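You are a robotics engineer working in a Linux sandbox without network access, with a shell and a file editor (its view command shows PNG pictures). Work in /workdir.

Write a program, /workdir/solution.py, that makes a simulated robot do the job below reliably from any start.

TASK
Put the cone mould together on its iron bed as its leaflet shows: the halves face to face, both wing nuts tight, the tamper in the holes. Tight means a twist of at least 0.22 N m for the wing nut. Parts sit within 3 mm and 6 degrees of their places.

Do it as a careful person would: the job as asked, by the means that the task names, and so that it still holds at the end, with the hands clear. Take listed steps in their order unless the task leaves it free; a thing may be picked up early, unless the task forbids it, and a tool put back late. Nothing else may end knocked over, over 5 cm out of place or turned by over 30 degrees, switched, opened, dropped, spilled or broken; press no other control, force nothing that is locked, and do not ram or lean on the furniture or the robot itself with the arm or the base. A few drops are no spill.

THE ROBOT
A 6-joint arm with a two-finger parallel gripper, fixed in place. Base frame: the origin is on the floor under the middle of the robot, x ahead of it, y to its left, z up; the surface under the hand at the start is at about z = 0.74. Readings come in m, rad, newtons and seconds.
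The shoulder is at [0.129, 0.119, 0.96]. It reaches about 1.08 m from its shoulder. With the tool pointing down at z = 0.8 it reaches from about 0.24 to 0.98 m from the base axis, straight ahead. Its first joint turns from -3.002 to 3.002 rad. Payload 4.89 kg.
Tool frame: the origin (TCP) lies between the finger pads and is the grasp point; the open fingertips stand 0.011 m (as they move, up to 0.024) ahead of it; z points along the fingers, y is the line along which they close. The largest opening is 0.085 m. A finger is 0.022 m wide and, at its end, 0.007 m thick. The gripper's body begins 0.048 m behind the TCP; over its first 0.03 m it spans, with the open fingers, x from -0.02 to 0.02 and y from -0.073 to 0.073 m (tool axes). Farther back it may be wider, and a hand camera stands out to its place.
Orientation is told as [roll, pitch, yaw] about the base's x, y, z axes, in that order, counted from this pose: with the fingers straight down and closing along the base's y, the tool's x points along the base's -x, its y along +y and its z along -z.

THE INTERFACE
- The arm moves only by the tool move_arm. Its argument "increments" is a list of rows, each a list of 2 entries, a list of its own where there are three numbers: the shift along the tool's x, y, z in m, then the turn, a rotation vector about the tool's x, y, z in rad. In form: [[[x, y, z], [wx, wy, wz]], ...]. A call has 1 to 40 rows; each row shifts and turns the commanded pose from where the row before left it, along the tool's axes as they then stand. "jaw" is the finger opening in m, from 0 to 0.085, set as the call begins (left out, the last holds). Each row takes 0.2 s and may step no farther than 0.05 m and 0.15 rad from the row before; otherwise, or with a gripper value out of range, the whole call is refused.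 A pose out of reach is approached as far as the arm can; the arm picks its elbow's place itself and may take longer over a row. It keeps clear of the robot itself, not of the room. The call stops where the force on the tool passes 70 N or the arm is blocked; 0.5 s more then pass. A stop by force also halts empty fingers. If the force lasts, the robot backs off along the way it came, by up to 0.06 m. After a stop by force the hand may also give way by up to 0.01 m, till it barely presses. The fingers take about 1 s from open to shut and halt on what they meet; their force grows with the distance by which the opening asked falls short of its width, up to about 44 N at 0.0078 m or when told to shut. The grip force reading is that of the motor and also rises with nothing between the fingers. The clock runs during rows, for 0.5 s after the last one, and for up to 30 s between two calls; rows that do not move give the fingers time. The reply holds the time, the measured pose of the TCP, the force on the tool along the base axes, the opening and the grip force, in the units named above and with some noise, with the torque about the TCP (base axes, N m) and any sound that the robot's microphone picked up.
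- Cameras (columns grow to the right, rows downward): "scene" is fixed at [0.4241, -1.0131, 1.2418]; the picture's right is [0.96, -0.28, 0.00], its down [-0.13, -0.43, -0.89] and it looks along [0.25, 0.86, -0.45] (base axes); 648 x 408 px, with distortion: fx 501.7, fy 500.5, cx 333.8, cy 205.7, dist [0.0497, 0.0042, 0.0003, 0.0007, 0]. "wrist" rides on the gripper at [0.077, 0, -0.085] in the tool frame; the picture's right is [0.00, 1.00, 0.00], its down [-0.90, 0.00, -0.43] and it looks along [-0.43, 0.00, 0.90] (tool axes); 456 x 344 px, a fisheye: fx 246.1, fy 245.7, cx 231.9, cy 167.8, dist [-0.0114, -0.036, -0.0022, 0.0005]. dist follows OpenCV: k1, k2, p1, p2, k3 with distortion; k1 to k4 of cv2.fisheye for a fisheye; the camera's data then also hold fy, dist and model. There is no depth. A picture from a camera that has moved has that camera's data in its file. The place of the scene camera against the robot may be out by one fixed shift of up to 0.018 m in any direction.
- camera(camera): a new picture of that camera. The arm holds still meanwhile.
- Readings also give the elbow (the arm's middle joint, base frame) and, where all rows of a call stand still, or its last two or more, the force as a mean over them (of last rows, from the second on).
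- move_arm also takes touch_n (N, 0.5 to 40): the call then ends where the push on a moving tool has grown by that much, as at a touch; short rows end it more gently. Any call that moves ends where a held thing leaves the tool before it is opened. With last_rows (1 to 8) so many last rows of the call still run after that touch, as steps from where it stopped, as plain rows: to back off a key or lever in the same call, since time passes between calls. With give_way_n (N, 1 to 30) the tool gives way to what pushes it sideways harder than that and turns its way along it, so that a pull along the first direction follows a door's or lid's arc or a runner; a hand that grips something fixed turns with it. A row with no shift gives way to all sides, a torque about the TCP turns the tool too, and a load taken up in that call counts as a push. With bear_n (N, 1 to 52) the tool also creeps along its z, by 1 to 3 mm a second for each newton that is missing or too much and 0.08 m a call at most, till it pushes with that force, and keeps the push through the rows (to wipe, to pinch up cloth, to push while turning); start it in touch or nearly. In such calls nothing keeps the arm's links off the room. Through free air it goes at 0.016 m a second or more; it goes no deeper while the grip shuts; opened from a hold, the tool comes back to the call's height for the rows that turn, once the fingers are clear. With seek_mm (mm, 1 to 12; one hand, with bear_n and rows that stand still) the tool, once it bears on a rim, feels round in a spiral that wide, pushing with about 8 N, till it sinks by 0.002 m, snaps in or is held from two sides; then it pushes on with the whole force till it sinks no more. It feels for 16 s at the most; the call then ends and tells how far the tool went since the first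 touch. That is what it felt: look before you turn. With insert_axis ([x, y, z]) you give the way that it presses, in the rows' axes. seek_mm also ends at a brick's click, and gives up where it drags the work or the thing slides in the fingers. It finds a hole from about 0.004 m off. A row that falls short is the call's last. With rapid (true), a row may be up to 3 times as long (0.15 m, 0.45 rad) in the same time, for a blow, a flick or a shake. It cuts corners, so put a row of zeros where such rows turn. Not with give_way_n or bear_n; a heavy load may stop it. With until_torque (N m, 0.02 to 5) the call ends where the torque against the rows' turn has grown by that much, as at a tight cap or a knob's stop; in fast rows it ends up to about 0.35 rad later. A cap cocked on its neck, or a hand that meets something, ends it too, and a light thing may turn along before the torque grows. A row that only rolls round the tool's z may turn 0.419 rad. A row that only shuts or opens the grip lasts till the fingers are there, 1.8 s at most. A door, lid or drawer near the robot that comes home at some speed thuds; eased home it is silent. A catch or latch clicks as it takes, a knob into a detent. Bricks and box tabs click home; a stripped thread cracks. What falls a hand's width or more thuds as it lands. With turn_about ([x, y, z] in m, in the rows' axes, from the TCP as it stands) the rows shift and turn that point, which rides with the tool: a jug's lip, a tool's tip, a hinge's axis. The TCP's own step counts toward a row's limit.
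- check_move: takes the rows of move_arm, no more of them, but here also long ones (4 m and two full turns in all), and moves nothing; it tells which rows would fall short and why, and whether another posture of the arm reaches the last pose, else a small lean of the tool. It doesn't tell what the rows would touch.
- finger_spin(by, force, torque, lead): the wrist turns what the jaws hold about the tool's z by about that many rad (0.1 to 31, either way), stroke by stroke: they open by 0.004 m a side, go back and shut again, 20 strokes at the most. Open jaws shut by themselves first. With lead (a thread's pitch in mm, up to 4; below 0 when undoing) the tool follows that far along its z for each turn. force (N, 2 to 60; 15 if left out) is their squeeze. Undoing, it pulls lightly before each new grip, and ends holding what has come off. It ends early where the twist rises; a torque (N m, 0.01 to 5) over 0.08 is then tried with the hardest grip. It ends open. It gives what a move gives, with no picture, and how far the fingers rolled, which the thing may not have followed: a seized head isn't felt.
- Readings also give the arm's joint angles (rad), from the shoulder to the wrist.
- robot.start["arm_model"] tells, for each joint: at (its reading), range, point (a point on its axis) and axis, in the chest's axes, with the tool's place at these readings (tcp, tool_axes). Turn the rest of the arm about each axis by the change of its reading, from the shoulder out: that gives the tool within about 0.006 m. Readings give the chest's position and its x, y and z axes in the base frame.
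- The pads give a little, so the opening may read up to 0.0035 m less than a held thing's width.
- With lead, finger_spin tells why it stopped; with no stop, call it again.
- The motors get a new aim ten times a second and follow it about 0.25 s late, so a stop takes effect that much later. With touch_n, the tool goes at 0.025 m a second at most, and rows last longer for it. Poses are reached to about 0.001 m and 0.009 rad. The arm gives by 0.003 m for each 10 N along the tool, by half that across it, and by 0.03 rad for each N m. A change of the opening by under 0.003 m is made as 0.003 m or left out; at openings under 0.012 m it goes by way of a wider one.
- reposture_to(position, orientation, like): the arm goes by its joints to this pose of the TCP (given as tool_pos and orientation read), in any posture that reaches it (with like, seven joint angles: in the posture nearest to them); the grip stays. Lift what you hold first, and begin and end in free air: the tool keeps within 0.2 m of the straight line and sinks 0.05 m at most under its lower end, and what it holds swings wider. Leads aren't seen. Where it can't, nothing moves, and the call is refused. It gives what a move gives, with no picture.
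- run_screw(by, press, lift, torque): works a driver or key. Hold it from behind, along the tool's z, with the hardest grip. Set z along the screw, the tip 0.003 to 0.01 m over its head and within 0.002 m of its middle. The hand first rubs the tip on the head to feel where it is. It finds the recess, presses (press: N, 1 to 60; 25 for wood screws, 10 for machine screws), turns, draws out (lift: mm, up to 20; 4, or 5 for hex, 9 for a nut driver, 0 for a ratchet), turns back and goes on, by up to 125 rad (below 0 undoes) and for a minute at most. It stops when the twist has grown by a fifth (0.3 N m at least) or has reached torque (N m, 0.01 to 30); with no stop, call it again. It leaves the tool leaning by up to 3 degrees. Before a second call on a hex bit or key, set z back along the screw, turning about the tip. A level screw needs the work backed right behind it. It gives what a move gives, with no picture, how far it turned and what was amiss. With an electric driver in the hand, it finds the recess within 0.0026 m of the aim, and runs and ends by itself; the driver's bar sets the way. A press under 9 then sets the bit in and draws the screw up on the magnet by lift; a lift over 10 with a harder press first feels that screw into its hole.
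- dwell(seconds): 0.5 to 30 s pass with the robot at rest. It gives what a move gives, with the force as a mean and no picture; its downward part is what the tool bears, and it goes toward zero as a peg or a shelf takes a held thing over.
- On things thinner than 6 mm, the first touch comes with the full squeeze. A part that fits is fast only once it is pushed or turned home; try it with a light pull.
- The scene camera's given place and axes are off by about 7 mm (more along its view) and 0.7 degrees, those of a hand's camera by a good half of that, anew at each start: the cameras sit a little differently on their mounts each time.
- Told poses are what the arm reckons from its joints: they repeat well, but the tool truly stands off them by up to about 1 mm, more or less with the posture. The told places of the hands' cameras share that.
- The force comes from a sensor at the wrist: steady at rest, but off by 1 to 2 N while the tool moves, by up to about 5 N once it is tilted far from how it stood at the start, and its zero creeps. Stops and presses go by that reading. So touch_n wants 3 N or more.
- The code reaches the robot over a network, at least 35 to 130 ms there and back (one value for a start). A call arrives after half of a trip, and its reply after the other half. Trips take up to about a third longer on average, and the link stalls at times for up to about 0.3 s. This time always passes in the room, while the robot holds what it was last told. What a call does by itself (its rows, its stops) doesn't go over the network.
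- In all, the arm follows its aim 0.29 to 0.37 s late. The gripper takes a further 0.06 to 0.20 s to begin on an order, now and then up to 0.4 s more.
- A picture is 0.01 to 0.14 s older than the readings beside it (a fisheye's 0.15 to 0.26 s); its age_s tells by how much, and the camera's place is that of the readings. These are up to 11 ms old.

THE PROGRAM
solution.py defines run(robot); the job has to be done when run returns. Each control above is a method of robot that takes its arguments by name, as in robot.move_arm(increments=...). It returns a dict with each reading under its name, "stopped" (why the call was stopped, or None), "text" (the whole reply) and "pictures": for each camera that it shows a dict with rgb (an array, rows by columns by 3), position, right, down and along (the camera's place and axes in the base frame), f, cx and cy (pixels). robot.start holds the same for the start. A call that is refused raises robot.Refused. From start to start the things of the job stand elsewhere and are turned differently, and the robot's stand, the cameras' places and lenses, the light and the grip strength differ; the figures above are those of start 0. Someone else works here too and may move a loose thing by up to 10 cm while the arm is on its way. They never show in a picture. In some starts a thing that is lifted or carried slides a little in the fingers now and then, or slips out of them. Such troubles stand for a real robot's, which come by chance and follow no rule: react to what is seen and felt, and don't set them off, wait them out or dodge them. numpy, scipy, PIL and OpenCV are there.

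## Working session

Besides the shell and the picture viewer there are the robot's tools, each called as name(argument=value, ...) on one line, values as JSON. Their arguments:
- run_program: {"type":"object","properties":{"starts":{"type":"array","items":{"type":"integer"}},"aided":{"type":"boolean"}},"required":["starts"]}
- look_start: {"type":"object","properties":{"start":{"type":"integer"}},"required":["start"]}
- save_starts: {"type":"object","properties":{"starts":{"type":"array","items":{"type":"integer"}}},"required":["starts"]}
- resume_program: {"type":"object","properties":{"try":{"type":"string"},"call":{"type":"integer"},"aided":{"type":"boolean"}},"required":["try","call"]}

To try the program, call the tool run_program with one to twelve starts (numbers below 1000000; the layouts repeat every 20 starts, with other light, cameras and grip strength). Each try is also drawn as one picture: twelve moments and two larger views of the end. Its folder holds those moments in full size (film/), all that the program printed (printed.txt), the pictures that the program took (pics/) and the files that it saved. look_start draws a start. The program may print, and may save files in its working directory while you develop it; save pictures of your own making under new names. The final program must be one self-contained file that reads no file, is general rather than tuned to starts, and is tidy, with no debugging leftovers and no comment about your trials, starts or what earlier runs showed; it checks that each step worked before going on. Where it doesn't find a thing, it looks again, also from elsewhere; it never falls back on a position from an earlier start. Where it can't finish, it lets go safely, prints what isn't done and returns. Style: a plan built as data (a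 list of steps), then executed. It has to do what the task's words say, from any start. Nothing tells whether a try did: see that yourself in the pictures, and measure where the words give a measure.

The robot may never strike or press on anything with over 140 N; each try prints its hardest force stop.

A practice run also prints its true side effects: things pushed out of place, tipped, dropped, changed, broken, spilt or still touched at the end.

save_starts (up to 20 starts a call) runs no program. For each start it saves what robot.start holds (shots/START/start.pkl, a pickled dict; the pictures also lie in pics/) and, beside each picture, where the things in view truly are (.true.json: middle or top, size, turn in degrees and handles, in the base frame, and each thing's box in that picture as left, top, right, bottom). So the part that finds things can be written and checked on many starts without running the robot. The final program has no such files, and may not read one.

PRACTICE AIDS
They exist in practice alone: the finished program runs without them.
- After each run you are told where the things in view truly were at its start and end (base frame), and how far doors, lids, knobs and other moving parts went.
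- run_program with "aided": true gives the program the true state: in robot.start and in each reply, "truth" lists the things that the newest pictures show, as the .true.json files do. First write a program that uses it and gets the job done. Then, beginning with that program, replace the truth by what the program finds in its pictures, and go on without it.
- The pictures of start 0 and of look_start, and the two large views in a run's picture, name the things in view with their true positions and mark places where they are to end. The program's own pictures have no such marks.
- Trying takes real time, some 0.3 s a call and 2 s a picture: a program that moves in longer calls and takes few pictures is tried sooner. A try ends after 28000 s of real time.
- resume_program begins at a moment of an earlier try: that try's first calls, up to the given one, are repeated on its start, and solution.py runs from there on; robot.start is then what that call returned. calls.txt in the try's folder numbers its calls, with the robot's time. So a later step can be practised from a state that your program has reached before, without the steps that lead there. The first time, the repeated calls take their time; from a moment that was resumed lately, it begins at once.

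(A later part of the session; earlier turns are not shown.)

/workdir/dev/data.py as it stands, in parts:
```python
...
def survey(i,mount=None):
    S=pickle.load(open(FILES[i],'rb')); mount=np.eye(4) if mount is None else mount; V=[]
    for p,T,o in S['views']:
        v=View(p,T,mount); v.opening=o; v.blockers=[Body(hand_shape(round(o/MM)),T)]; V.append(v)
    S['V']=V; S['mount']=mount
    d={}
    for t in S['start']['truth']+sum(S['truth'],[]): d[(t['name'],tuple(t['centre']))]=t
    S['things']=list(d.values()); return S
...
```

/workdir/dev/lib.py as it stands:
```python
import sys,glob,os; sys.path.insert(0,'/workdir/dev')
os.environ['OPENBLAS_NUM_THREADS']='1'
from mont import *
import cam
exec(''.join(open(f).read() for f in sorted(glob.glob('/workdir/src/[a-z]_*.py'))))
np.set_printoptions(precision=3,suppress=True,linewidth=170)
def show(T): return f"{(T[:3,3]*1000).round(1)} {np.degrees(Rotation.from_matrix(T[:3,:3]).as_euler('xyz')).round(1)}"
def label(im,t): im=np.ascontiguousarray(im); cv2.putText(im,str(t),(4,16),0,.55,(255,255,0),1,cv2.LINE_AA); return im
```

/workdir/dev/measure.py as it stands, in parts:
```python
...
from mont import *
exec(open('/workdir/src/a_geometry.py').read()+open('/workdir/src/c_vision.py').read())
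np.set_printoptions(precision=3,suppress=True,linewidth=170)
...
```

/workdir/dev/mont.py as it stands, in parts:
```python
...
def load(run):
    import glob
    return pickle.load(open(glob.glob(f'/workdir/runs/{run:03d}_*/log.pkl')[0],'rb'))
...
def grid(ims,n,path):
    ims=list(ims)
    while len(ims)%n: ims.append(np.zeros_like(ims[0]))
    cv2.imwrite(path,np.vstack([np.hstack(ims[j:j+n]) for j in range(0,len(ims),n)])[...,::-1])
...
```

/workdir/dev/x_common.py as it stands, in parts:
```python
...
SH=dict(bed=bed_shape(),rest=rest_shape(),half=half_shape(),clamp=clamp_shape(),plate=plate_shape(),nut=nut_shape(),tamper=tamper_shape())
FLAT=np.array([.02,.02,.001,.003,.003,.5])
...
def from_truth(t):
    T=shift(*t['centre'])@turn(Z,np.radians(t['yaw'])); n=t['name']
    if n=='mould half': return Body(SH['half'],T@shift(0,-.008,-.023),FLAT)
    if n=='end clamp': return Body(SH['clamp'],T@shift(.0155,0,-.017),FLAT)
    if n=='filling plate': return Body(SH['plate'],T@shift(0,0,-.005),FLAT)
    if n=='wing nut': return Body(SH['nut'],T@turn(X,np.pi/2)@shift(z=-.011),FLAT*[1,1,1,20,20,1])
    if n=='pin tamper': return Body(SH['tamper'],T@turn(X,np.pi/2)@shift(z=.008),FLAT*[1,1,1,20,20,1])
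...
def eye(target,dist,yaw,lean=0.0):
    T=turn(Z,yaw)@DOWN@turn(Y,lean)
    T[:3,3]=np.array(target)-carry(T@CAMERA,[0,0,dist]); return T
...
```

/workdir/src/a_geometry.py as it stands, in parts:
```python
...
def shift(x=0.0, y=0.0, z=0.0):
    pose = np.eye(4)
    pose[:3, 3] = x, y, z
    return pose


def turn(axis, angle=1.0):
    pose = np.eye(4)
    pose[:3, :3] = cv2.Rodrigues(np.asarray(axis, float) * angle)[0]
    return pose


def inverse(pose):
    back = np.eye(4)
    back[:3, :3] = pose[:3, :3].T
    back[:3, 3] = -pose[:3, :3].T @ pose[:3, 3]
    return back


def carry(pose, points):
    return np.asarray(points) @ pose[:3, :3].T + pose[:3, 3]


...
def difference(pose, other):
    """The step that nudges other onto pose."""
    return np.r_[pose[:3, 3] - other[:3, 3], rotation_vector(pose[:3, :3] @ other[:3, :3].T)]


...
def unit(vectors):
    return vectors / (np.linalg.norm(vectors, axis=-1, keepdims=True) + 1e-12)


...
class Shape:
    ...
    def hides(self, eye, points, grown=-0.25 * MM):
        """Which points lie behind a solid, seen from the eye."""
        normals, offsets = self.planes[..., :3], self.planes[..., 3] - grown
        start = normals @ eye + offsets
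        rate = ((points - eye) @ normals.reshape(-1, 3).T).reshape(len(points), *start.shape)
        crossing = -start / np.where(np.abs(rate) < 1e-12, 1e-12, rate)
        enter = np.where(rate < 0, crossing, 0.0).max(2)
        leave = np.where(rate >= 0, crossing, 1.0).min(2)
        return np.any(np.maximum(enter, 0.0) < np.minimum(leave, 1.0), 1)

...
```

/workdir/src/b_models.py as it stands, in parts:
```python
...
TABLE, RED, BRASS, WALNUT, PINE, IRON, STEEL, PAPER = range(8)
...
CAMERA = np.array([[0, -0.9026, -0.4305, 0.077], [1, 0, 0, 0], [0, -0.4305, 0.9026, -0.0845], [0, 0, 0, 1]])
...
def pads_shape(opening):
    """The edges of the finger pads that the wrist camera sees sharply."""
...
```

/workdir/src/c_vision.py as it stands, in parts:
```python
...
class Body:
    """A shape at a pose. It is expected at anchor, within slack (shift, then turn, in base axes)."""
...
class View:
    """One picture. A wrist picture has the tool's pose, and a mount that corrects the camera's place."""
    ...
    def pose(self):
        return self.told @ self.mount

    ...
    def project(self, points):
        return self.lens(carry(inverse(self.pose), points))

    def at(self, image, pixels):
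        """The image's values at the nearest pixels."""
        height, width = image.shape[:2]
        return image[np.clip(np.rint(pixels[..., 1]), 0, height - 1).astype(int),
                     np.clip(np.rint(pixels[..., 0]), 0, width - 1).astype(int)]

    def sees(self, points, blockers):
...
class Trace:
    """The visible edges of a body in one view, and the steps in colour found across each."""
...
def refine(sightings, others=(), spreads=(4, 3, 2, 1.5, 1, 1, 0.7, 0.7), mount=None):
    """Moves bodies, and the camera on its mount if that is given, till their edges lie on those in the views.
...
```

View /workdir/v/a.png

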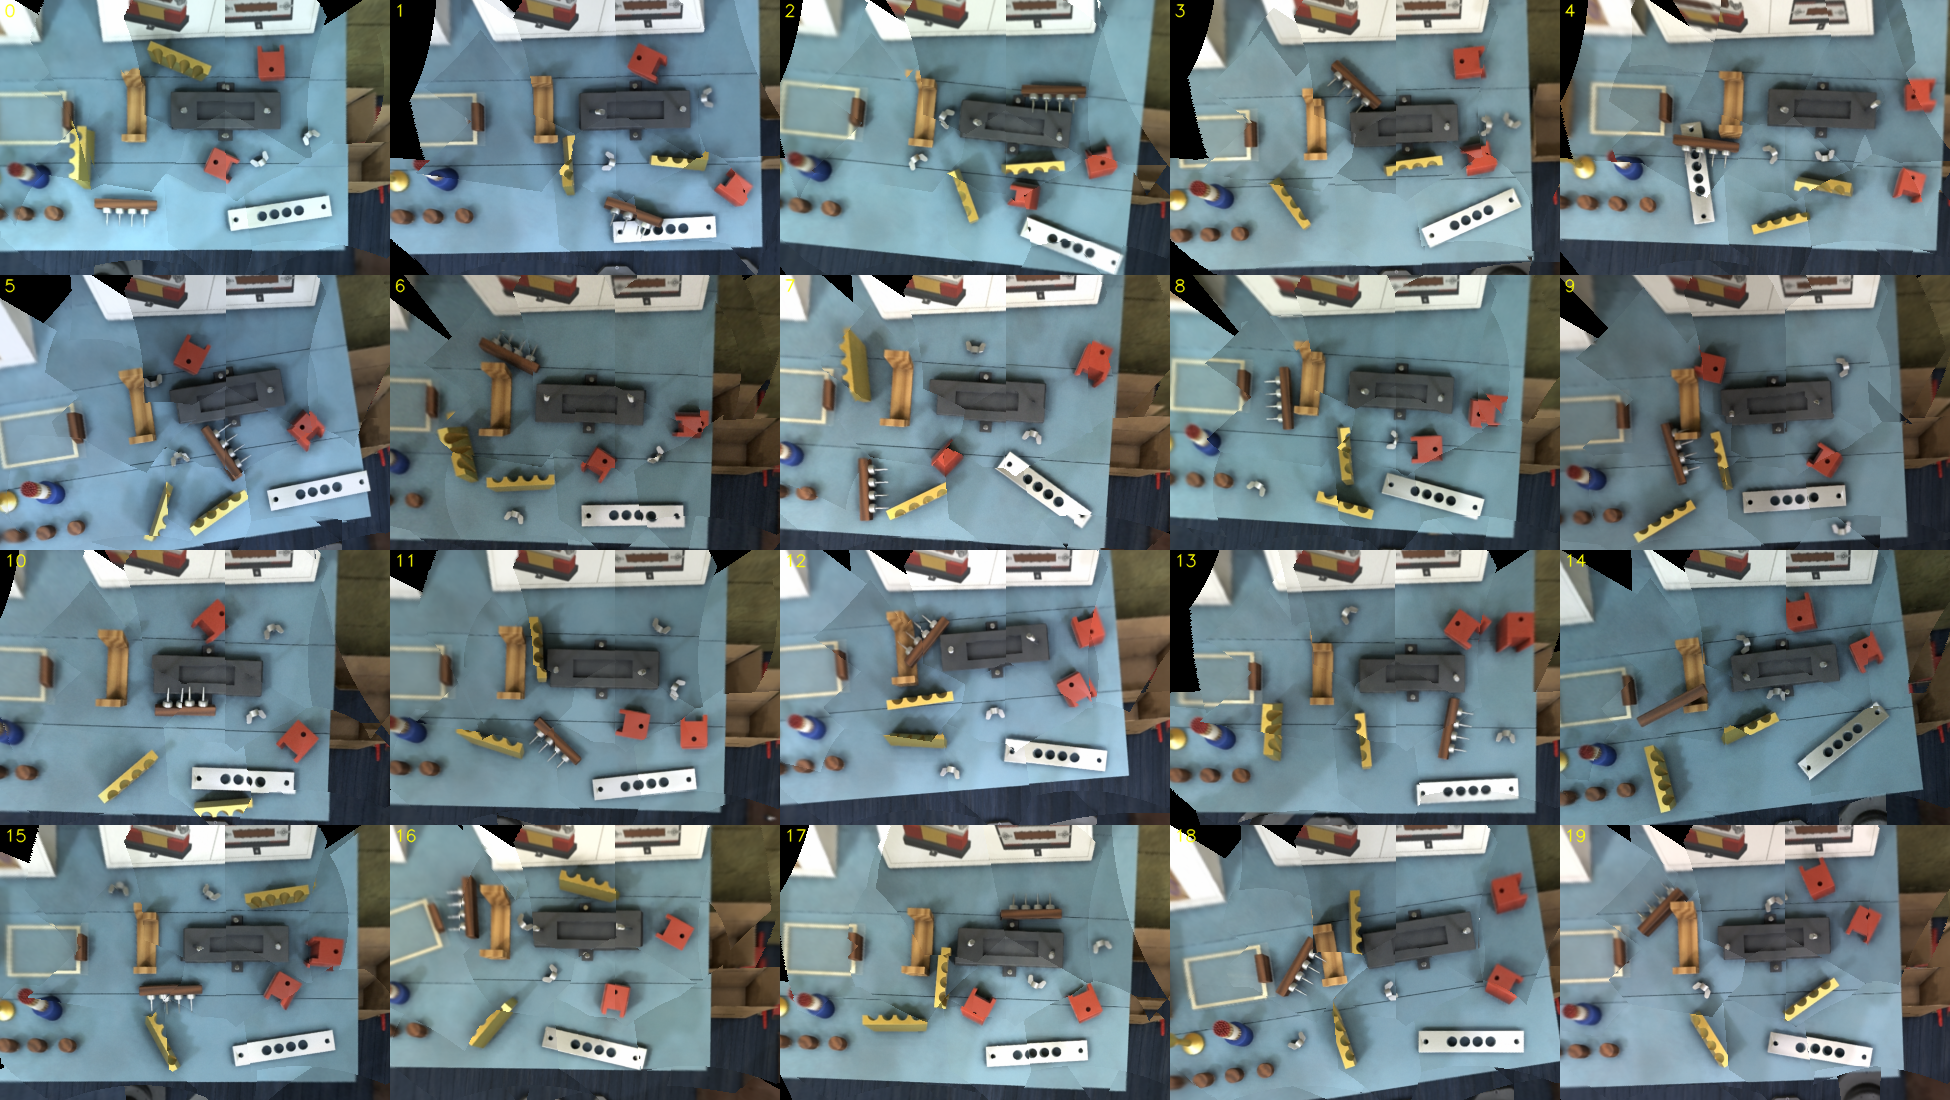

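```bash
cd /workdir/dev; export OPENBLAS_NUM_THREADS=1
cat > t5.py <<'EOF'
from data import *
import sys
out={}
for i in range(20):
    t0=time.time(); S=survey(i); V=S['V']; parts=[]
    for t in S['things']:
        b=from_truth(t)
        if b and not(t['name']=='pin tamper') and not any(np.linalg.norm(b.pose[:3,3]-c.pose[:3,3])<.004 for c in parts): parts.append(b)
    big=[b for b in parts if b.shape is not SH['nut']]
    for b in big: b.slack=np.array([.0007,.0007,.0005,.003,.003,.01])
    pads=Body(pads_shape(V[0].opening),np.eye(4),np.full(6,1e-5)); pv=[View(v.picture,np.eye(4),S['mount']) for v in V[:4]]
    refine({b:V[-8:] for b in big},big,(5,4,3,2),S['mount'])
    q=refine({**{b:V for b in big},pads:pv},big,(2,1.5,1,1,.7),S['mount'])
    # bed: brute force on darkness
    best=None; ims=[(v,cv2.GaussianBlur(np.log(v.rgb[...,2]+8),(0,0),1)) for v in V[-8:-4]]
    g=np.array([(x,y,.019) for x in np.linspace(-.1,.1,11) for y in (-.028,0,.028)]); o=np.array([(x,y,.019) for x in np.linspace(-.1,.1,11) for y in (-.05,.05)]+[(x,y,.019) for x in (-.122,.122) for y in (-.02,0,.02)])
    H=[S['bed']@shift(x,y)@turn(Z,a) for x in np.arange(-.07,.071,.006) for y in np.arange(-.04,.041,.006) for a in np.radians(np.arange(-15,16,3))]
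    H=np.array(H); sc=0
    for v,im in ims:
        f=lambda P:v.at(im,v.project(np.einsum('hij,pj->hpi',H[:,:3,:3],P)+H[:,None,:3,3])).mean(1)
        sc=sc+f(o)-f(g)
    bed=Body(SH['bed'],H[np.argmax(sc)],FLAT*[1,1,.01,.01,.01,1]); qb=refine({bed:V},big,(6,5,4,3,2,1,1,.7))[bed]
    rest=Body(SH['rest'],bed.pose@shift(-.18)@turn(Z,np.pi/2),FLAT*[1,1,.01,.01,.01,1]); qr=refine({rest:V},big+[bed],(4,3,2,1,1,.7))[rest]
    print(i,'mount',difference(S['mount'],np.eye(4))*1000,'q %.2f %.2f %.2f'%(np.mean(list(q.values())),qb,qr),show(bed.pose),'|',show(inverse(bed.pose)@rest.pose),'%.1f'%(time.time()-t0))
    out[i]=dict(mount=S['mount'],bed=bed.pose,rest=rest.pose,parts=[([k for k in SH if SH[k] is b.shape][0],b.pose) for b in parts])
pickle.dump(out,open('ref.pkl','wb'))
EOF
time python t5.py
```

```text
0 mount [-0.18  1.17  0.76 -1.6  -1.32  0.48] q 0.79 0.33 0.74 [ 776.3  -340.02  740.  ] [ -0.    -0.   -89.33] | [-179.8     0.81   -0.  ] [-0.   -0.   89.42] 2.4
1 mount [ 0.55 -0.18  3.27 -2.79  0.95 -4.23] q 0.78 0.56 0.71 [435.27 661.7  740.  ] [  0.    -0.   -45.12] | [-180.28   -0.89    0.  ] [ 0.   -0.   90.19] 2.4
2 mount [-1.   -2.01  6.54 -7.14  0.54 -0.21] q 0.74 0.13 0.15 [442.14 754.89 740.  ] [  0.     0.   -27.06] | [-179.49    0.29    0.  ] [-0.    0.   88.64] 2.6
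3 mount [-0.9  -0.96 -2.88 -0.56  3.94 -2.68] q 0.06 0.00 0.00 [438.6  669.89 740.  ] [  0.   0. -41.] | [-180.    0.    0.] [ 0.  0. 90.] 1.7
4 mount [-1.08  0.8  -2.18  0.74  1.25 -3.58] q 0.15 0.00 0.00 [540.37 774.28 740.  ] [  0.   0. -46.] | [-180.    0.    0.] [ 0.  0. 90.] 1.7
5 mount [ 3.86  2.58  1.34 -4.6   0.87 -2.65] q 0.80 0.14 0.37 [516.6  742.59 740.  ] [ -0.     0.   -45.76] | [-181.15   -2.29    0.  ] [-0.    0.   91.01] 2.3
6 mount [-2.65 -0.29  2.16  0.99 -1.86  3.18] q 0.77 0.09 0.20 [448.44 738.15 740.  ] [  0.    -0.   -47.17] | [-181.86    0.29    0.  ] [ 0.    0.   88.94] 2.5
7 mount [ 0.34  1.72  3.66 -1.46  1.04 13.22] q 0.34 0.15 0.29 [481.72 705.5  740.  ] [  0.    -0.   -44.65] | [-179.52   -1.61    0.  ] [-0.    0.   89.42] 2.2
8 mount [ 0.11  0.5   0.05  7.61  4.11 -0.43] q 0.33 0.17 0.31 [439.21 736.33 740.  ] [  0.    0.  -48.1] | [-180.47   -2.65   -0.  ] [-0.   -0.   93.09] 2.4
9 mount [ 3.32  1.13  0.17 -4.33  0.44 -1.41] q 0.75 0.12 0.35 [448.44 741.03 740.  ] [  0.     0.   -46.52] | [-182.83   -0.91   -0.  ] [-0.   -0.   91.62] 2.5
10 mount [-2.68 -3.63  9.77 -4.16  1.71  2.52] q 0.82 0.17 0.31 [445.55 672.33 740.  ] [  0.   -0.  -48.3] | [-180.17   -0.95    0.  ] [-0.   -0.   92.73] 2.4
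11 mount [-0.56  1.91  1.89 -4.52  2.7  -6.55] q 0.77 0.12 0.10 [256.18 740.41 740.  ] [0.   0.   1.72] | [-179.89    1.51   -0.  ] [ 0.   -0.   88.44] 2.4
12 mount [ 1.15  0.63 -0.59  1.48  1.49 -0.32] q 0.32 0.00 0.00 [542.36 713.98 740.  ] [  0.   0. -50.] | [-180.   -0.    0.] [ 0.  0. 90.] 1.9
13 mount [ 4.17 -3.24  2.18  2.72 -0.26 -4.81] q 0.73 0.17 0.47 [589.51 640.99 740.  ] [0.   0.   1.14] | [-179.4    -1.69   -0.  ] [-0.   -0.   88.98] 2.4
14 mount [-1.4  -3.29  1.06 -2.36 -1.4   2.57] q 0.80 0.17 0.36 [479.11 704.28 740.  ] [  0.     0.   -47.28] | [-180.68   -0.54   -0.  ] [-0.   -0.   92.26] 2.4
15 mount [-0.47  0.4  -1.39  7.2  10.81 -5.6 ] q 0.07 0.00 0.00 [282.64 733.16 740.  ] [0. 0. 0.] | [-180.    0.    0.] [ 0.  0. 90.] 1.7
16 mount [ 0.48  0.12 -1.07 -2.24  5.24 -3.21] q 0.08 0.00 0.00 [540.46 637.14 740.  ] [  0.   0. -44.] | [-180.    0.    0.] [ 0.  0. 90.] 1.7
17 mount [ 2.3  -0.23 -0.06 -2.02 -7.2  17.16] q 0.24 0.16 0.15 [946.68 161.   740.  ] [ -0.    0.  -78.3] | [-179.26    1.12   -0.  ] [ 0.    0.   89.78] 2.2
18 mount [ 4.53 -1.55  5.89 -0.95  0.28 -1.55] q 0.59 0.15 0.15 [533.98 726.62 740.  ] [  0.    -0.   -44.12] | [-179.65    0.     -0.  ] [ 0.  -0.  90.3] 2.5
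19 mount [4.74 4.19 0.21 1.22 0.13 1.09] q 0.79 0.15 0.70 [442.01 740.75 740.  ] [ -0.    -0.   -42.57] | [-179.82   -3.86    0.  ] [-0.   -0.   87.64] 2.5
real	0m45.602s
user	0m44.888s
sys	0m0.224s
```

```bash
cd /workdir/dev; export OPENBLAS_NUM_THREADS=1
cat > t6.py <<'EOF'
from data import *
for i in range(20):
    S=survey(i); p,T,o=S['views'][3]; told=np.eye(4); told[:3]=np.transpose([p[k] for k in ("right","down","along","position")])
    print(i,difference(inverse(T)@told,CAMERA)*1000,p['model'],p['rgb'].shape,round(p['f']),round(p['cx']),round(p['cy']),np.round(p['dist'],3),o,S['V'][3].clear.mean().round(2))
EOF
python t6.py
```

```text
0 [-1.57  0.16  0.15 -1.48  0.66 -1.47] fisheye (344, 456, 3) 246 232 168 [-0.01 -0.04 -0.    0.  ] 0.0852 0.9
1 [ 0.23  1.6   0.02  2.15 -1.09  0.36] fisheye (344, 456, 3) 246 232 168 [-0.01 -0.04 -0.    0.  ] 0.0853 0.9
2 [-1.22 -0.91  0.05 -0.72  0.79  1.23] fisheye (344, 456, 3) 246 232 168 [-0.01 -0.04 -0.    0.  ] 0.0851 0.9
3 [ 1.14 -0.38 -0.36 -2.18 -1.77 -0.45] fisheye (344, 456, 3) 246 232 168 [-0.01 -0.04 -0.    0.  ] 0.0853 0.9
4 [-0.52  1.3  -0.08  1.11  0.5   0.66] fisheye (344, 456, 3) 246 232 168 [-0.01 -0.04 -0.    0.  ] 0.0852 0.9
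5 [ 0.18  1.69 -0.   -1.33  1.3  -0.69] fisheye (344, 456, 3) 246 232 168 [-0.01 -0.04 -0.    0.  ] 0.0853 0.9
6 [-0.27 -1.47 -0.01 -3.23 -1.18  1.49] fisheye (344, 456, 3) 246 232 168 [-0.01 -0.04 -0.    0.  ] 0.0852 0.9
7 [-0.96 -1.34 -0.05 -1.49  1.49  0.75] fisheye (344, 456, 3) 246 232 168 [-0.01 -0.04 -0.    0.  ] 0.0853 0.9
8 [-0.96 -0.94 -0.28 -1.26  1.75  0.77] fisheye (344, 456, 3) 246 232 168 [-0.01 -0.04 -0.    0.  ] 0.0852 0.9
9 [-1.16 -0.74 -0.1  -1.1  -0.76  2.62] fisheye (344, 456, 3) 246 232 168 [-0.01 -0.04 -0.    0.  ] 0.0853 0.9
10 [ 0.84 -0.78 -0.04  1.32  0.99  0.34] fisheye (344, 456, 3) 246 232 168 [-0.01 -0.04 -0.    0.  ] 0.0851 0.9
11 [ 0.2   0.94  0.   -0.2   0.02  0.64] fisheye (344, 456, 3) 246 232 168 [-0.01 -0.04 -0.    0.  ] 0.0853 0.9
12 [ 0.99 -0.87  0.04  1.39  0.45  0.16] fisheye (344, 456, 3) 246 232 168 [-0.01 -0.04 -0.    0.  ] 0.0853 0.9
13 [-1.17 -0.34 -0.25 -0.08  0.21 -0.66] fisheye (344, 456, 3) 246 232 168 [-0.01 -0.04 -0.    0.  ] 0.0853 0.9
14 [ 1.04  0.94  0.1  -1.55 -0.12 -0.94] fisheye (344, 456, 3) 246 232 168 [-0.01 -0.04 -0.    0.  ] 0.0853 0.9
15 [ 0.55 -1.03 -0.04  0.77  0.01 -2.02] fisheye (344, 456, 3) 246 232 168 [-0.01 -0.04 -0.    0.  ] 0.0853 0.9
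16 [-1.33  1.36  0.25  1.92  0.61  0.64] fisheye (344, 456, 3) 246 232 168 [-0.01 -0.04 -0.    0.  ] 0.0853 0.9
17 [-0.5  -1.46  0.15 -1.91 -0.1   1.  ] fisheye (344, 456, 3) 246 232 168 [-0.01 -0.04 -0.    0.  ] 0.0853 0.9
18 [-0.74 -1.21  0.18  0.04  0.65  0.62] fisheye (344, 456, 3) 246 232 168 [-0.01 -0.04 -0.    0.  ] 0.0853 0.9
19 [ 1.39 -0.09  0.3   2.05  2.94 -0.64] fisheye (344, 456, 3) 246 232 168 [-0.01 -0.04 -0.    0.  ] 0.0852 0.9
```

```bash
cd /workdir/dev; export OPENBLAS_NUM_THREADS=1
cat >> data.py <<'EOF'
def draw(v,bodies,s=2,col=(255,0,255)):
    im=cv2.resize(v.picture['rgb'],None,fx=s,fy=s,interpolation=cv2.INTER_CUBIC)
    for b in bodies:
        t=Trace(b,v,bodies,2.0)
        for p in v.project(carry(b.pose,t.points)): cv2.circle(im,(int((p[0]+.5)*s),int((p[1]+.5)*s)),0,col,1)
    return im
EOF
cat > t6.py <<'EOF'
from data import *
R=pickle.load(open('ref.pkl','rb'))
S=survey(3)
for p,T,o in S['views']:
    told=np.eye(4); told[:3]=np.transpose([p[k] for k in ("right","down","along","position")]); print(difference(inverse(T)@told,CAMERA)*1000,p['age_s'])
ims=[]
for i in (3,2):
    S=survey(i,R[i]['mount']); B=[Body(SH[k],T) for k,T in R[i]['parts']]+[Body(SH['bed'],R[i]['bed'])]
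    ims+=[draw(v,B,1.5) for v in S['V'][-8:-5]]
grid(ims,3,'/workdir/v/a.png')
EOF
python t6.py
```

```text
[-0.19  1.35 -0.11  2.57 -1.46 -0.49] 0.178
[-1.51  0.61 -0.05  1.67  0.87  0.8 ] 0.164
[ 0.63  1.24 -0.24 -0.29 -2.4   0.64] 0.168
[ 1.14 -0.38 -0.36 -2.18 -1.77 -0.45] 0.176
[ 0.56  1.54  0.01  0.52 -2.93  0.88] 0.174
[-0.89  1.13  0.    3.19 -1.06  0.66] 0.193
[-1.47  0.04 -0.05  2.24  2.21 -0.24] 0.184
[-1.51  0.57 -0.08  1.43  1.35 -0.42] 0.18
[-0.4   1.4   0.06  1.56 -1.46 -0.45] 0.168
[ 0.53  1.29 -0.45  0.8  -2.17 -0.29] 0.195
[-0.32  1.5   0.    2.9  -2.31 -0.12] 0.171
```

View /workdir/v/a.png

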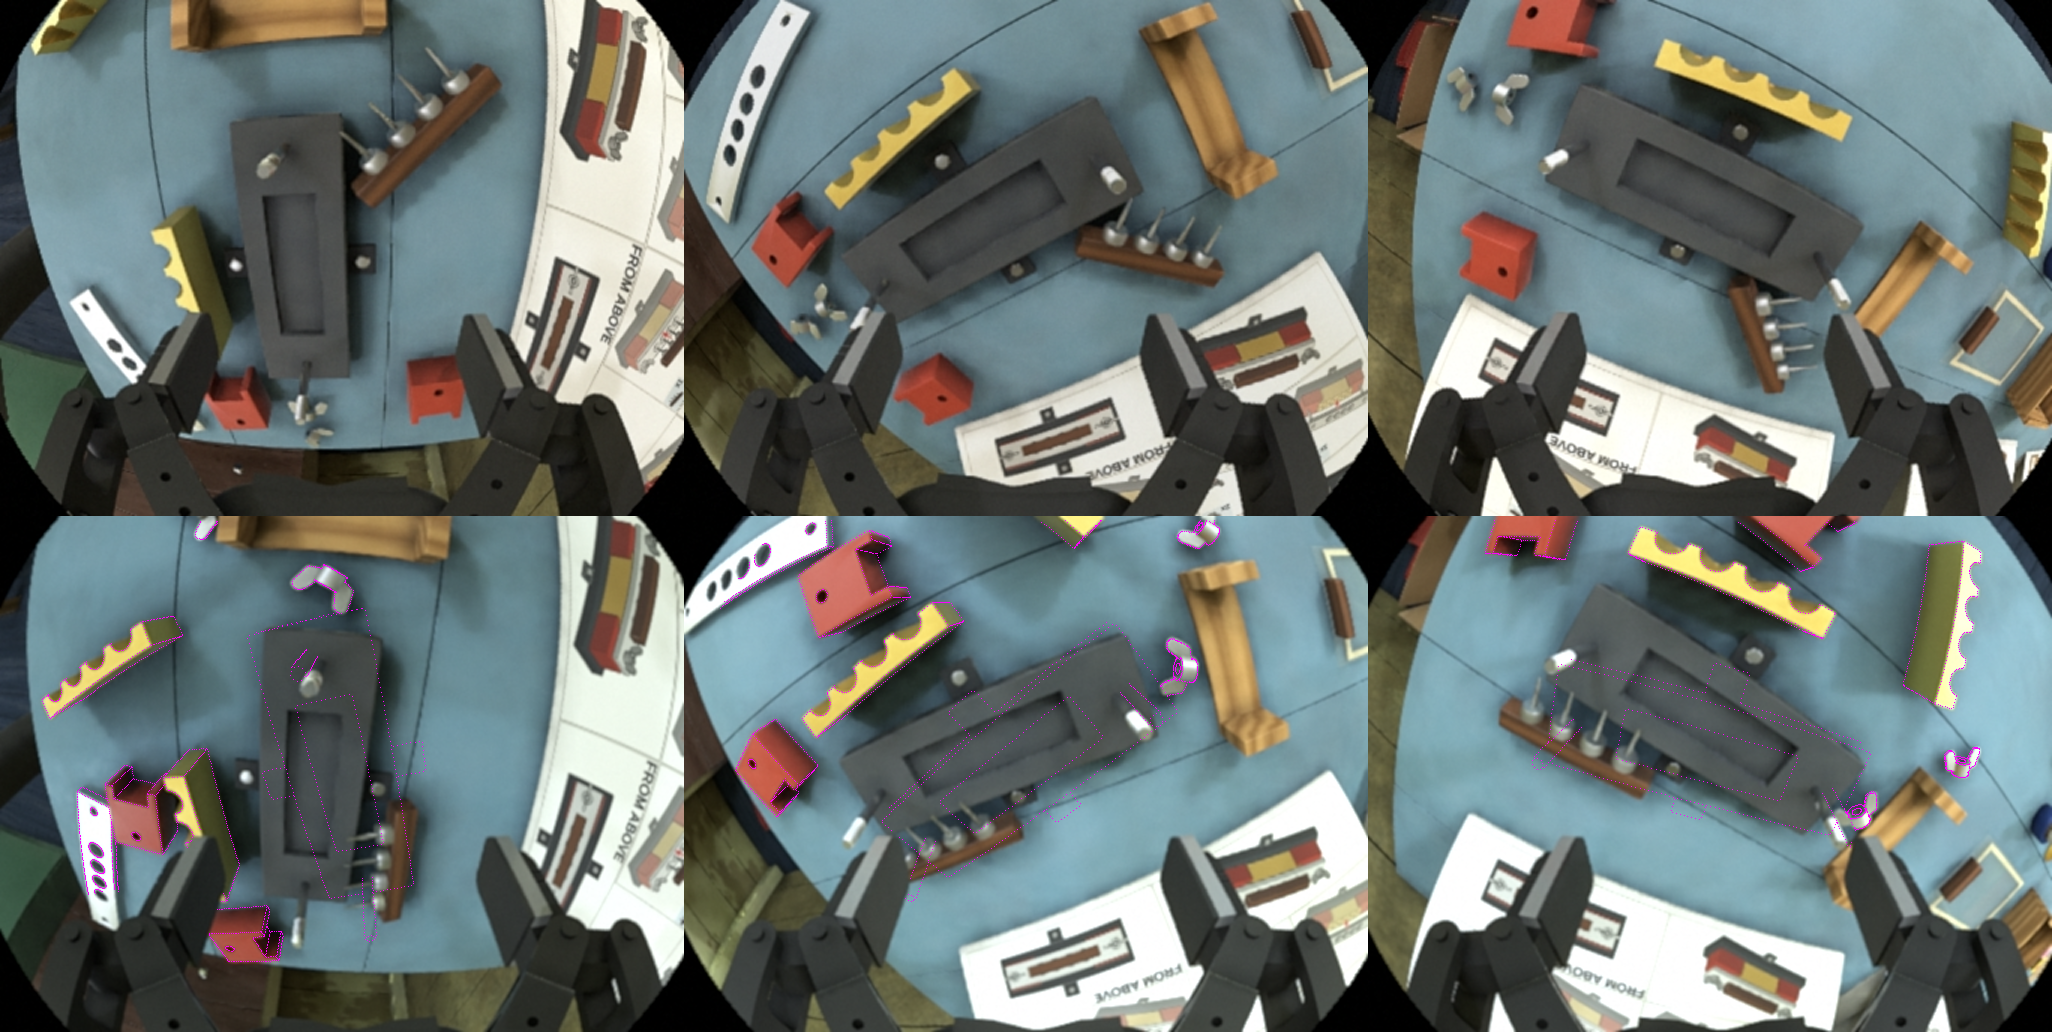

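```bash
cd /workdir/dev; export OPENBLAS_NUM_THREADS=1
python - <<'EOF'
p='/workdir/src/a_geometry.py'; s=open(p).read()
s=s.replace("return np.any(np.maximum(enter, 0.0) < np.minimum(leave, 1.0), 1)","return np.any((enter > 0) & (enter < np.minimum(leave, 1.0)), 1)")
open(p,'w').write(s)
s=open('t5.py').read()
s=s.replace("np.log(v.rgb[...,2]+8)","np.log(v.rgb.max(2)+8)").replace("V[-8:-4]]","V[:3]+V[-8:-4]]").replace("for a in np.radians(np.arange(-15,16,3))]","for a in np.radians(np.arange(-15,16,2.5))]")
s=s.replace("f=lambda P:v.at(im,v.project(np.einsum('hij,pj->hpi',H[:,:3,:3],P)+H[:,None,:3,3])).mean(1)","f=lambda P:v.at(im,v.project(np.einsum('hij,pj->hpi',H[:,:3,:3],P)+H[:,None,:3,3])).mean(1)")
s=s.replace("sc=sc+f(o)-f(g)","sc=sc+.3*f(o)-f(g)").replace("H=[S['bed']@shift(x,y)@turn(Z,a) for x in np.arange(-.07,.071,.006) for y in np.arange(-.04,.041,.006)","H=[S['bed']@shift(x,y)@turn(Z,a) for x in np.arange(-.05,.051,.005) for y in np.arange(-.03,.031,.005)")
s=s.replace("ims=[(v,cv2.GaussianBlur(np.log(v.rgb.max(2)+8),(0,0),1))","ims=[(v,cv2.GaussianBlur(np.log(v.rgb.max(2)+8)+2*np.abs(np.log((v.rgb[...,2]+8)/(v.rgb[...,0]+8))),(0,0),1))")
s=s.replace("for i in range(20):","for i in range(int(sys.argv[1]),20,2):").replace("open('ref.pkl','wb')","open('ref%s.pkl'%sys.argv[1],'wb')")
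open('t5.py','w').write(s)
EOF
(python t5.py 0 > /tmp/a0 & python t5.py 1 > /tmp/a1; wait); sort -n /tmp/a0 /tmp/a1 | cut -c1-200 | sed 's/  */ /g'; python -c "
import pickle
pickle.dump({**pickle.load(open('ref0.pkl','rb')),**pickle.load(open('ref1.pkl','rb'))},open('ref.pkl','wb'))"
```

```text
0 mount [-0.18 1.17 0.76 -1.6 -1.32 0.48] q 0.79 0.59 0.74 [ 774.93 -340.01 740. ] [ 0. -0. -90.04] | [-179.79 -0.03 -0. ] [-0. -0. 90.12] 2.8
1 mount [ 0.55 -0.18 3.27 -2.79 0.95 -4.23] q 0.78 0.63 0.71 [435.11 661.6 740. ] [ 0. -0. -44.95] | [-180.23 -0.17 0. ] [ 0. -0. 90.02] 2.9
2 mount [-1. -2.01 6.54 -7.14 0.54 -0.21] q 0.74 0.18 0.24 [442.17 740.97 740. ] [ 0. 0. -37.05] | [-180.01 0.18 -0. ] [-0. 0. 85.5] 2.6
3 mount [ 3.07 -0.61 -1.95 -3.99 8.51 -3.83] q 0.76 0.14 0.50 [442.96 670.81 740. ] [ 0. -0. -44.13] | [-178.85 0.77 -0. ] [-0. -0. 89.07] 3.0
4 mount [-0.93 1.09 -2.39 3.49 0.68 -2.69] q 0.75 0.32 0.21 [523.49 783.83 740. ] [ 0. 0. -45.04] | [-178.31 -0.15 -0. ] [ 0. 0. 89.09] 3.2
5 mount [ 3.86 2.58 1.34 -4.6 0.87 -2.65] q 0.80 0.22 0.34 [509.66 736.39 740. ] [ -0. 0. -49.08] | [-181. -1.17 0. ] [-0. -0. 93.57] 3.5
6 mount [-2.65 -0.29 2.16 0.99 -1.86 3.18] q 0.77 0.20 0.31 [440.03 736.52 740. ] [ 0. -0. -49.52] | [-180.92 -0.29 -0. ] [ 0. -0. 92.64] 3.5
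7 mount [ 0.34 1.72 3.66 -1.46 1.04 13.22] q 0.34 0.17 0.31 [475.92 697.32 740. ] [ -0. 0. -47.04] | [-181.2 -0.09 -0. ] [-0. 0. 91.22] 2.5
8 mount [ 0.74 -3.66 -0.95 -0.81 1.18 5.88] q 0.75 0.55 0.70 [434.9 731.47 740. ] [ 0. -0. -45.04] | [-179.83 -0.04 -0. ] [ 0. 0. 90.03] 3.4
9 mount [ 3.32 1.13 0.17 -4.33 0.44 -1.41] q 0.75 0.14 0.29 [441.85 737.48 740. ] [ 0. -0. -50.65] | [-181.27 -0.71 -0. ] [ 0. -0. 94.31] 2.7
10 mount [-2.68 -3.63 9.77 -4.16 1.71 2.52] q 0.82 0.15 0.30 [443.78 668.98 740. ] [ 0. 0. -49.58] | [-181.43 -0.61 -0. ] [ 0. -0. 93.32] 3.3
11 mount [-0.56 1.91 1.89 -4.52 2.7 -6.55] q 0.77 0.54 0.69 [289.83 724.36 739.99] [ 0. 0. -0.02] | [-179.62 -0.03 -0. ] [ 0. -0. 90.13] 3.0
12 mount [ 1.64 0.62 -2.22 3.23 2.16 -7.6 ] q 0.80 0.56 0.59 [540.58 696.28 740. ] [ 0. -0. -45.01] | [-180.17 -0.09 0. ] [ 0. -0. 90.03] 2.9
13 mount [ 4.17 -3.24 2.18 2.72 -0.26 -4.81] q 0.73 0.48 0.66 [590.05 623.87 739.99] [-0. 0. -0.06] | [-179.83 0.13 -0. ] [ 0. -0. 90.12] 2.5
14 mount [-1.4 -3.29 1.06 -2.36 -1.4 2.57] q 0.80 0.60 0.68 [470.22 696.14 740. ] [ 0. -0. -44.96] | [-179.96 0.12 0. ] [ 0. 0. 89.96] 2.5
15 mount [ 3.3 -1.48 -4.98 -0.55 -4.26 -2.7 ] q 0.77 0.59 0.73 [290.48 724.24 740. ] [ 0. -0. -0.09] | [-179.8 -0.18 -0. ] [-0. -0. 90.09] 2.7
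16 mount [ 2.56 2.42 -2.67 -1.81 -1.67 3.42] q 0.80 0.55 0.68 [539.87 626.33 740. ] [ 0. -0. -44.91] | [-179.74 0.09 -0. ] [-0. -0. 90.03] 3.5
17 mount [-1.91 0.59 -6.31 -0.09 7.4 -1.67] q 0.82 0.14 0.15 [936.75 167.69 740. ] [ 0. -0. -80.22] | [-179.34 1.49 -0. ] [-0. 0. 90.48] 3.0
18 mount [ 4.53 -1.55 5.89 -0.95 0.28 -1.55] q 0.59 0.59 0.60 [541.27 695.64 740.01] [ 0. -0. -44.96] | [-180.59 0.05 0. ] [ 0. -0. 90.01] 2.9
19 mount [4.74 4.19 0.21 1.22 0.13 1.09] q 0.79 0.61 0.71 [434.26 732.25 740. ] [ 0. -0. -44.99] | [-180.01 -0.04 0. ] [-0. -0. 90.06] 3.2
```

```bash
cd /workdir/dev; export OPENBLAS_NUM_THREADS=1
cat > t7.py <<'EOF'
from data import *
R=pickle.load(open('ref.pkl','rb'))
def feat(rgb):
    L=np.log(rgb+8.); return np.stack([L[...,0]-L[...,1],L[...,2]-L[...,1],L[...,1]],-1)
D={k:[] for k in 'table half clamp plate nut bed rest tamper paper'.split()}
for i in (0,1,8,11,12,13,14,15,16,19):
    S=survey(i,R[i]['mount']); B=[Body(SH[k],T) for k,T in R[i]['parts']]+[Body(SH['bed'],R[i]['bed']),Body(SH['rest'],R[i]['rest'])]; N=[k for k,T in R[i]['parts']]+['bed','rest']
    t=[t for t in S['things'] if t['name']=='pin tamper'][0]
    if t['centre'][2]<.7495:
        b=from_truth(t); refine({b:S['V']},B); B.append(b); N.append('tamper')
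    g=np.array([(x,y,0) for x in np.arange(-.27,.2,.008) for y in np.arange(-.24,.11,.008)]); g=carry(R[i]['bed'],g); row=[]
    for v in S['V']:
        F=feat(v.rgb); ok=v.sees(g,B); ft=v.at(F,v.project(g[ok])); ref=np.median(ft,0); row.append(ref); D['table'].append(ft-ref)
        for b,n in zip(B,N):
            P=carry(b.pose,b.shape.skin); nn=b.shape.normals@b.pose[:3,:3].T
            ok=(np.sum(nn*unit(v.pose[:3,3]-P),1)>.35)&(b.shape.colours==np.bincount(b.shape.colours).argmax()) if n!='tamper' else (np.sum(nn*unit(v.pose[:3,3]-P),1)>.35)&(b.shape.colours==WALNUT)
            ok[ok]=v.sees(P[ok],B); D[n].append(v.at(F,v.project(P[ok]))-ref)
    row=np.array(row); print(i,row.mean(0),row.std(0))
D={k:np.vstack(v) for k,v in D.items() if v}; pickle.dump(D,open('col.pkl','wb'))
ims=[]
for k,f in D.items():
    print(k,len(f),np.percentile(f,[5,25,50,75,95],axis=0).T.round(2).tolist())
for a,b,ra,rb in ((0,1,(-.5,1.6),(-1.5,.6)),(0,2,(-.5,1.6),(-2,1.2)),(1,2,(-1.5,.6),(-2,1.2))):
    im=np.zeros((500,500,3))
    for k,c in zip(D,[(0,.4,1),(1,1,0),(1,0,0),(1,1,1),(1,0,1),(0,1,0),(1,.5,0),(0,1,1)]):
        H=np.histogram2d(D[k][:,b],D[k][:,a],250,[rb,ra])[0]; H=cv2.resize(np.sqrt(H/np.percentile(H[H>0],99)).clip(0,1)[::-1],(500,500)); im=np.maximum(im,H[...,None]*c)
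    ims.append((im*255).astype(np.uint8))
grid(ims,3,'/workdir/v/a.png')
EOF
python t7.py
```

```text
0 [-0.3   0.11  5.13] [0.01 0.   0.12]
1 [-0.25  0.13  5.02] [0.  0.  0.1]
8 [-0.24  0.06  4.95] [0.   0.   0.09]
11 [-0.21  0.07  4.94] [0.   0.   0.08]
12 [-0.2   0.1   5.05] [0.   0.   0.07]
13 [-0.21  0.08  4.95] [0.   0.   0.06]
14 [-0.26  0.1   4.88] [0.   0.   0.05]
15 [-0.24  0.1   4.97] [0.   0.   0.07]
16 [-0.2   0.04  5.06] [0.   0.   0.04]
19 [-0.18  0.09  5.02] [0.  0.  0.1]
table 159044 [[-0.02, -0.01, 0.0, 0.01, 0.1], [-0.06, -0.01, 0.0, 0.01, 0.02], [-0.51, -0.15, 0.0, 0.08, 0.16]]
half 47523 [[0.18, 0.25, 0.3, 0.36, 0.4], [-0.83, -0.71, -0.64, -0.56, -0.3], [-0.66, -0.35, -0.19, 0.01, 0.46]]
clamp 43446 [[0.49, 0.84, 0.95, 1.0, 1.05], [-0.35, -0.3, -0.25, -0.19, -0.07], [-1.26, -0.9, -0.61, -0.5, -0.29]]
plate 37367 [[0.1, 0.2, 0.21, 0.22, 0.25], [-0.17, -0.12, -0.1, -0.07, -0.04], [-0.3, 0.33, 0.46, 0.56, 0.69]]
nut 21628 [[0.06, 0.15, 0.19, 0.21, 0.23], [-0.18, -0.13, -0.1, -0.07, -0.01], [-0.55, -0.21, -0.03, 0.17, 0.51]]
bed 54291 [[0.09, 0.16, 0.17, 0.18, 0.2], [-0.1, -0.08, -0.06, -0.04, -0.0], [-0.94, -0.71, -0.58, -0.51, -0.4]]
rest 42235 [[0.34, 0.44, 0.47, 0.49, 0.52], [-0.58, -0.54, -0.51, -0.45, -0.28], [-0.74, -0.35, -0.17, -0.04, 0.09]]
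tamper 10666 [[0.22, 0.42, 0.48, 0.52, 0.56], [-0.41, -0.34, -0.29, -0.23, -0.09], [-1.39, -0.98, -0.62, -0.47, -0.3]]
```

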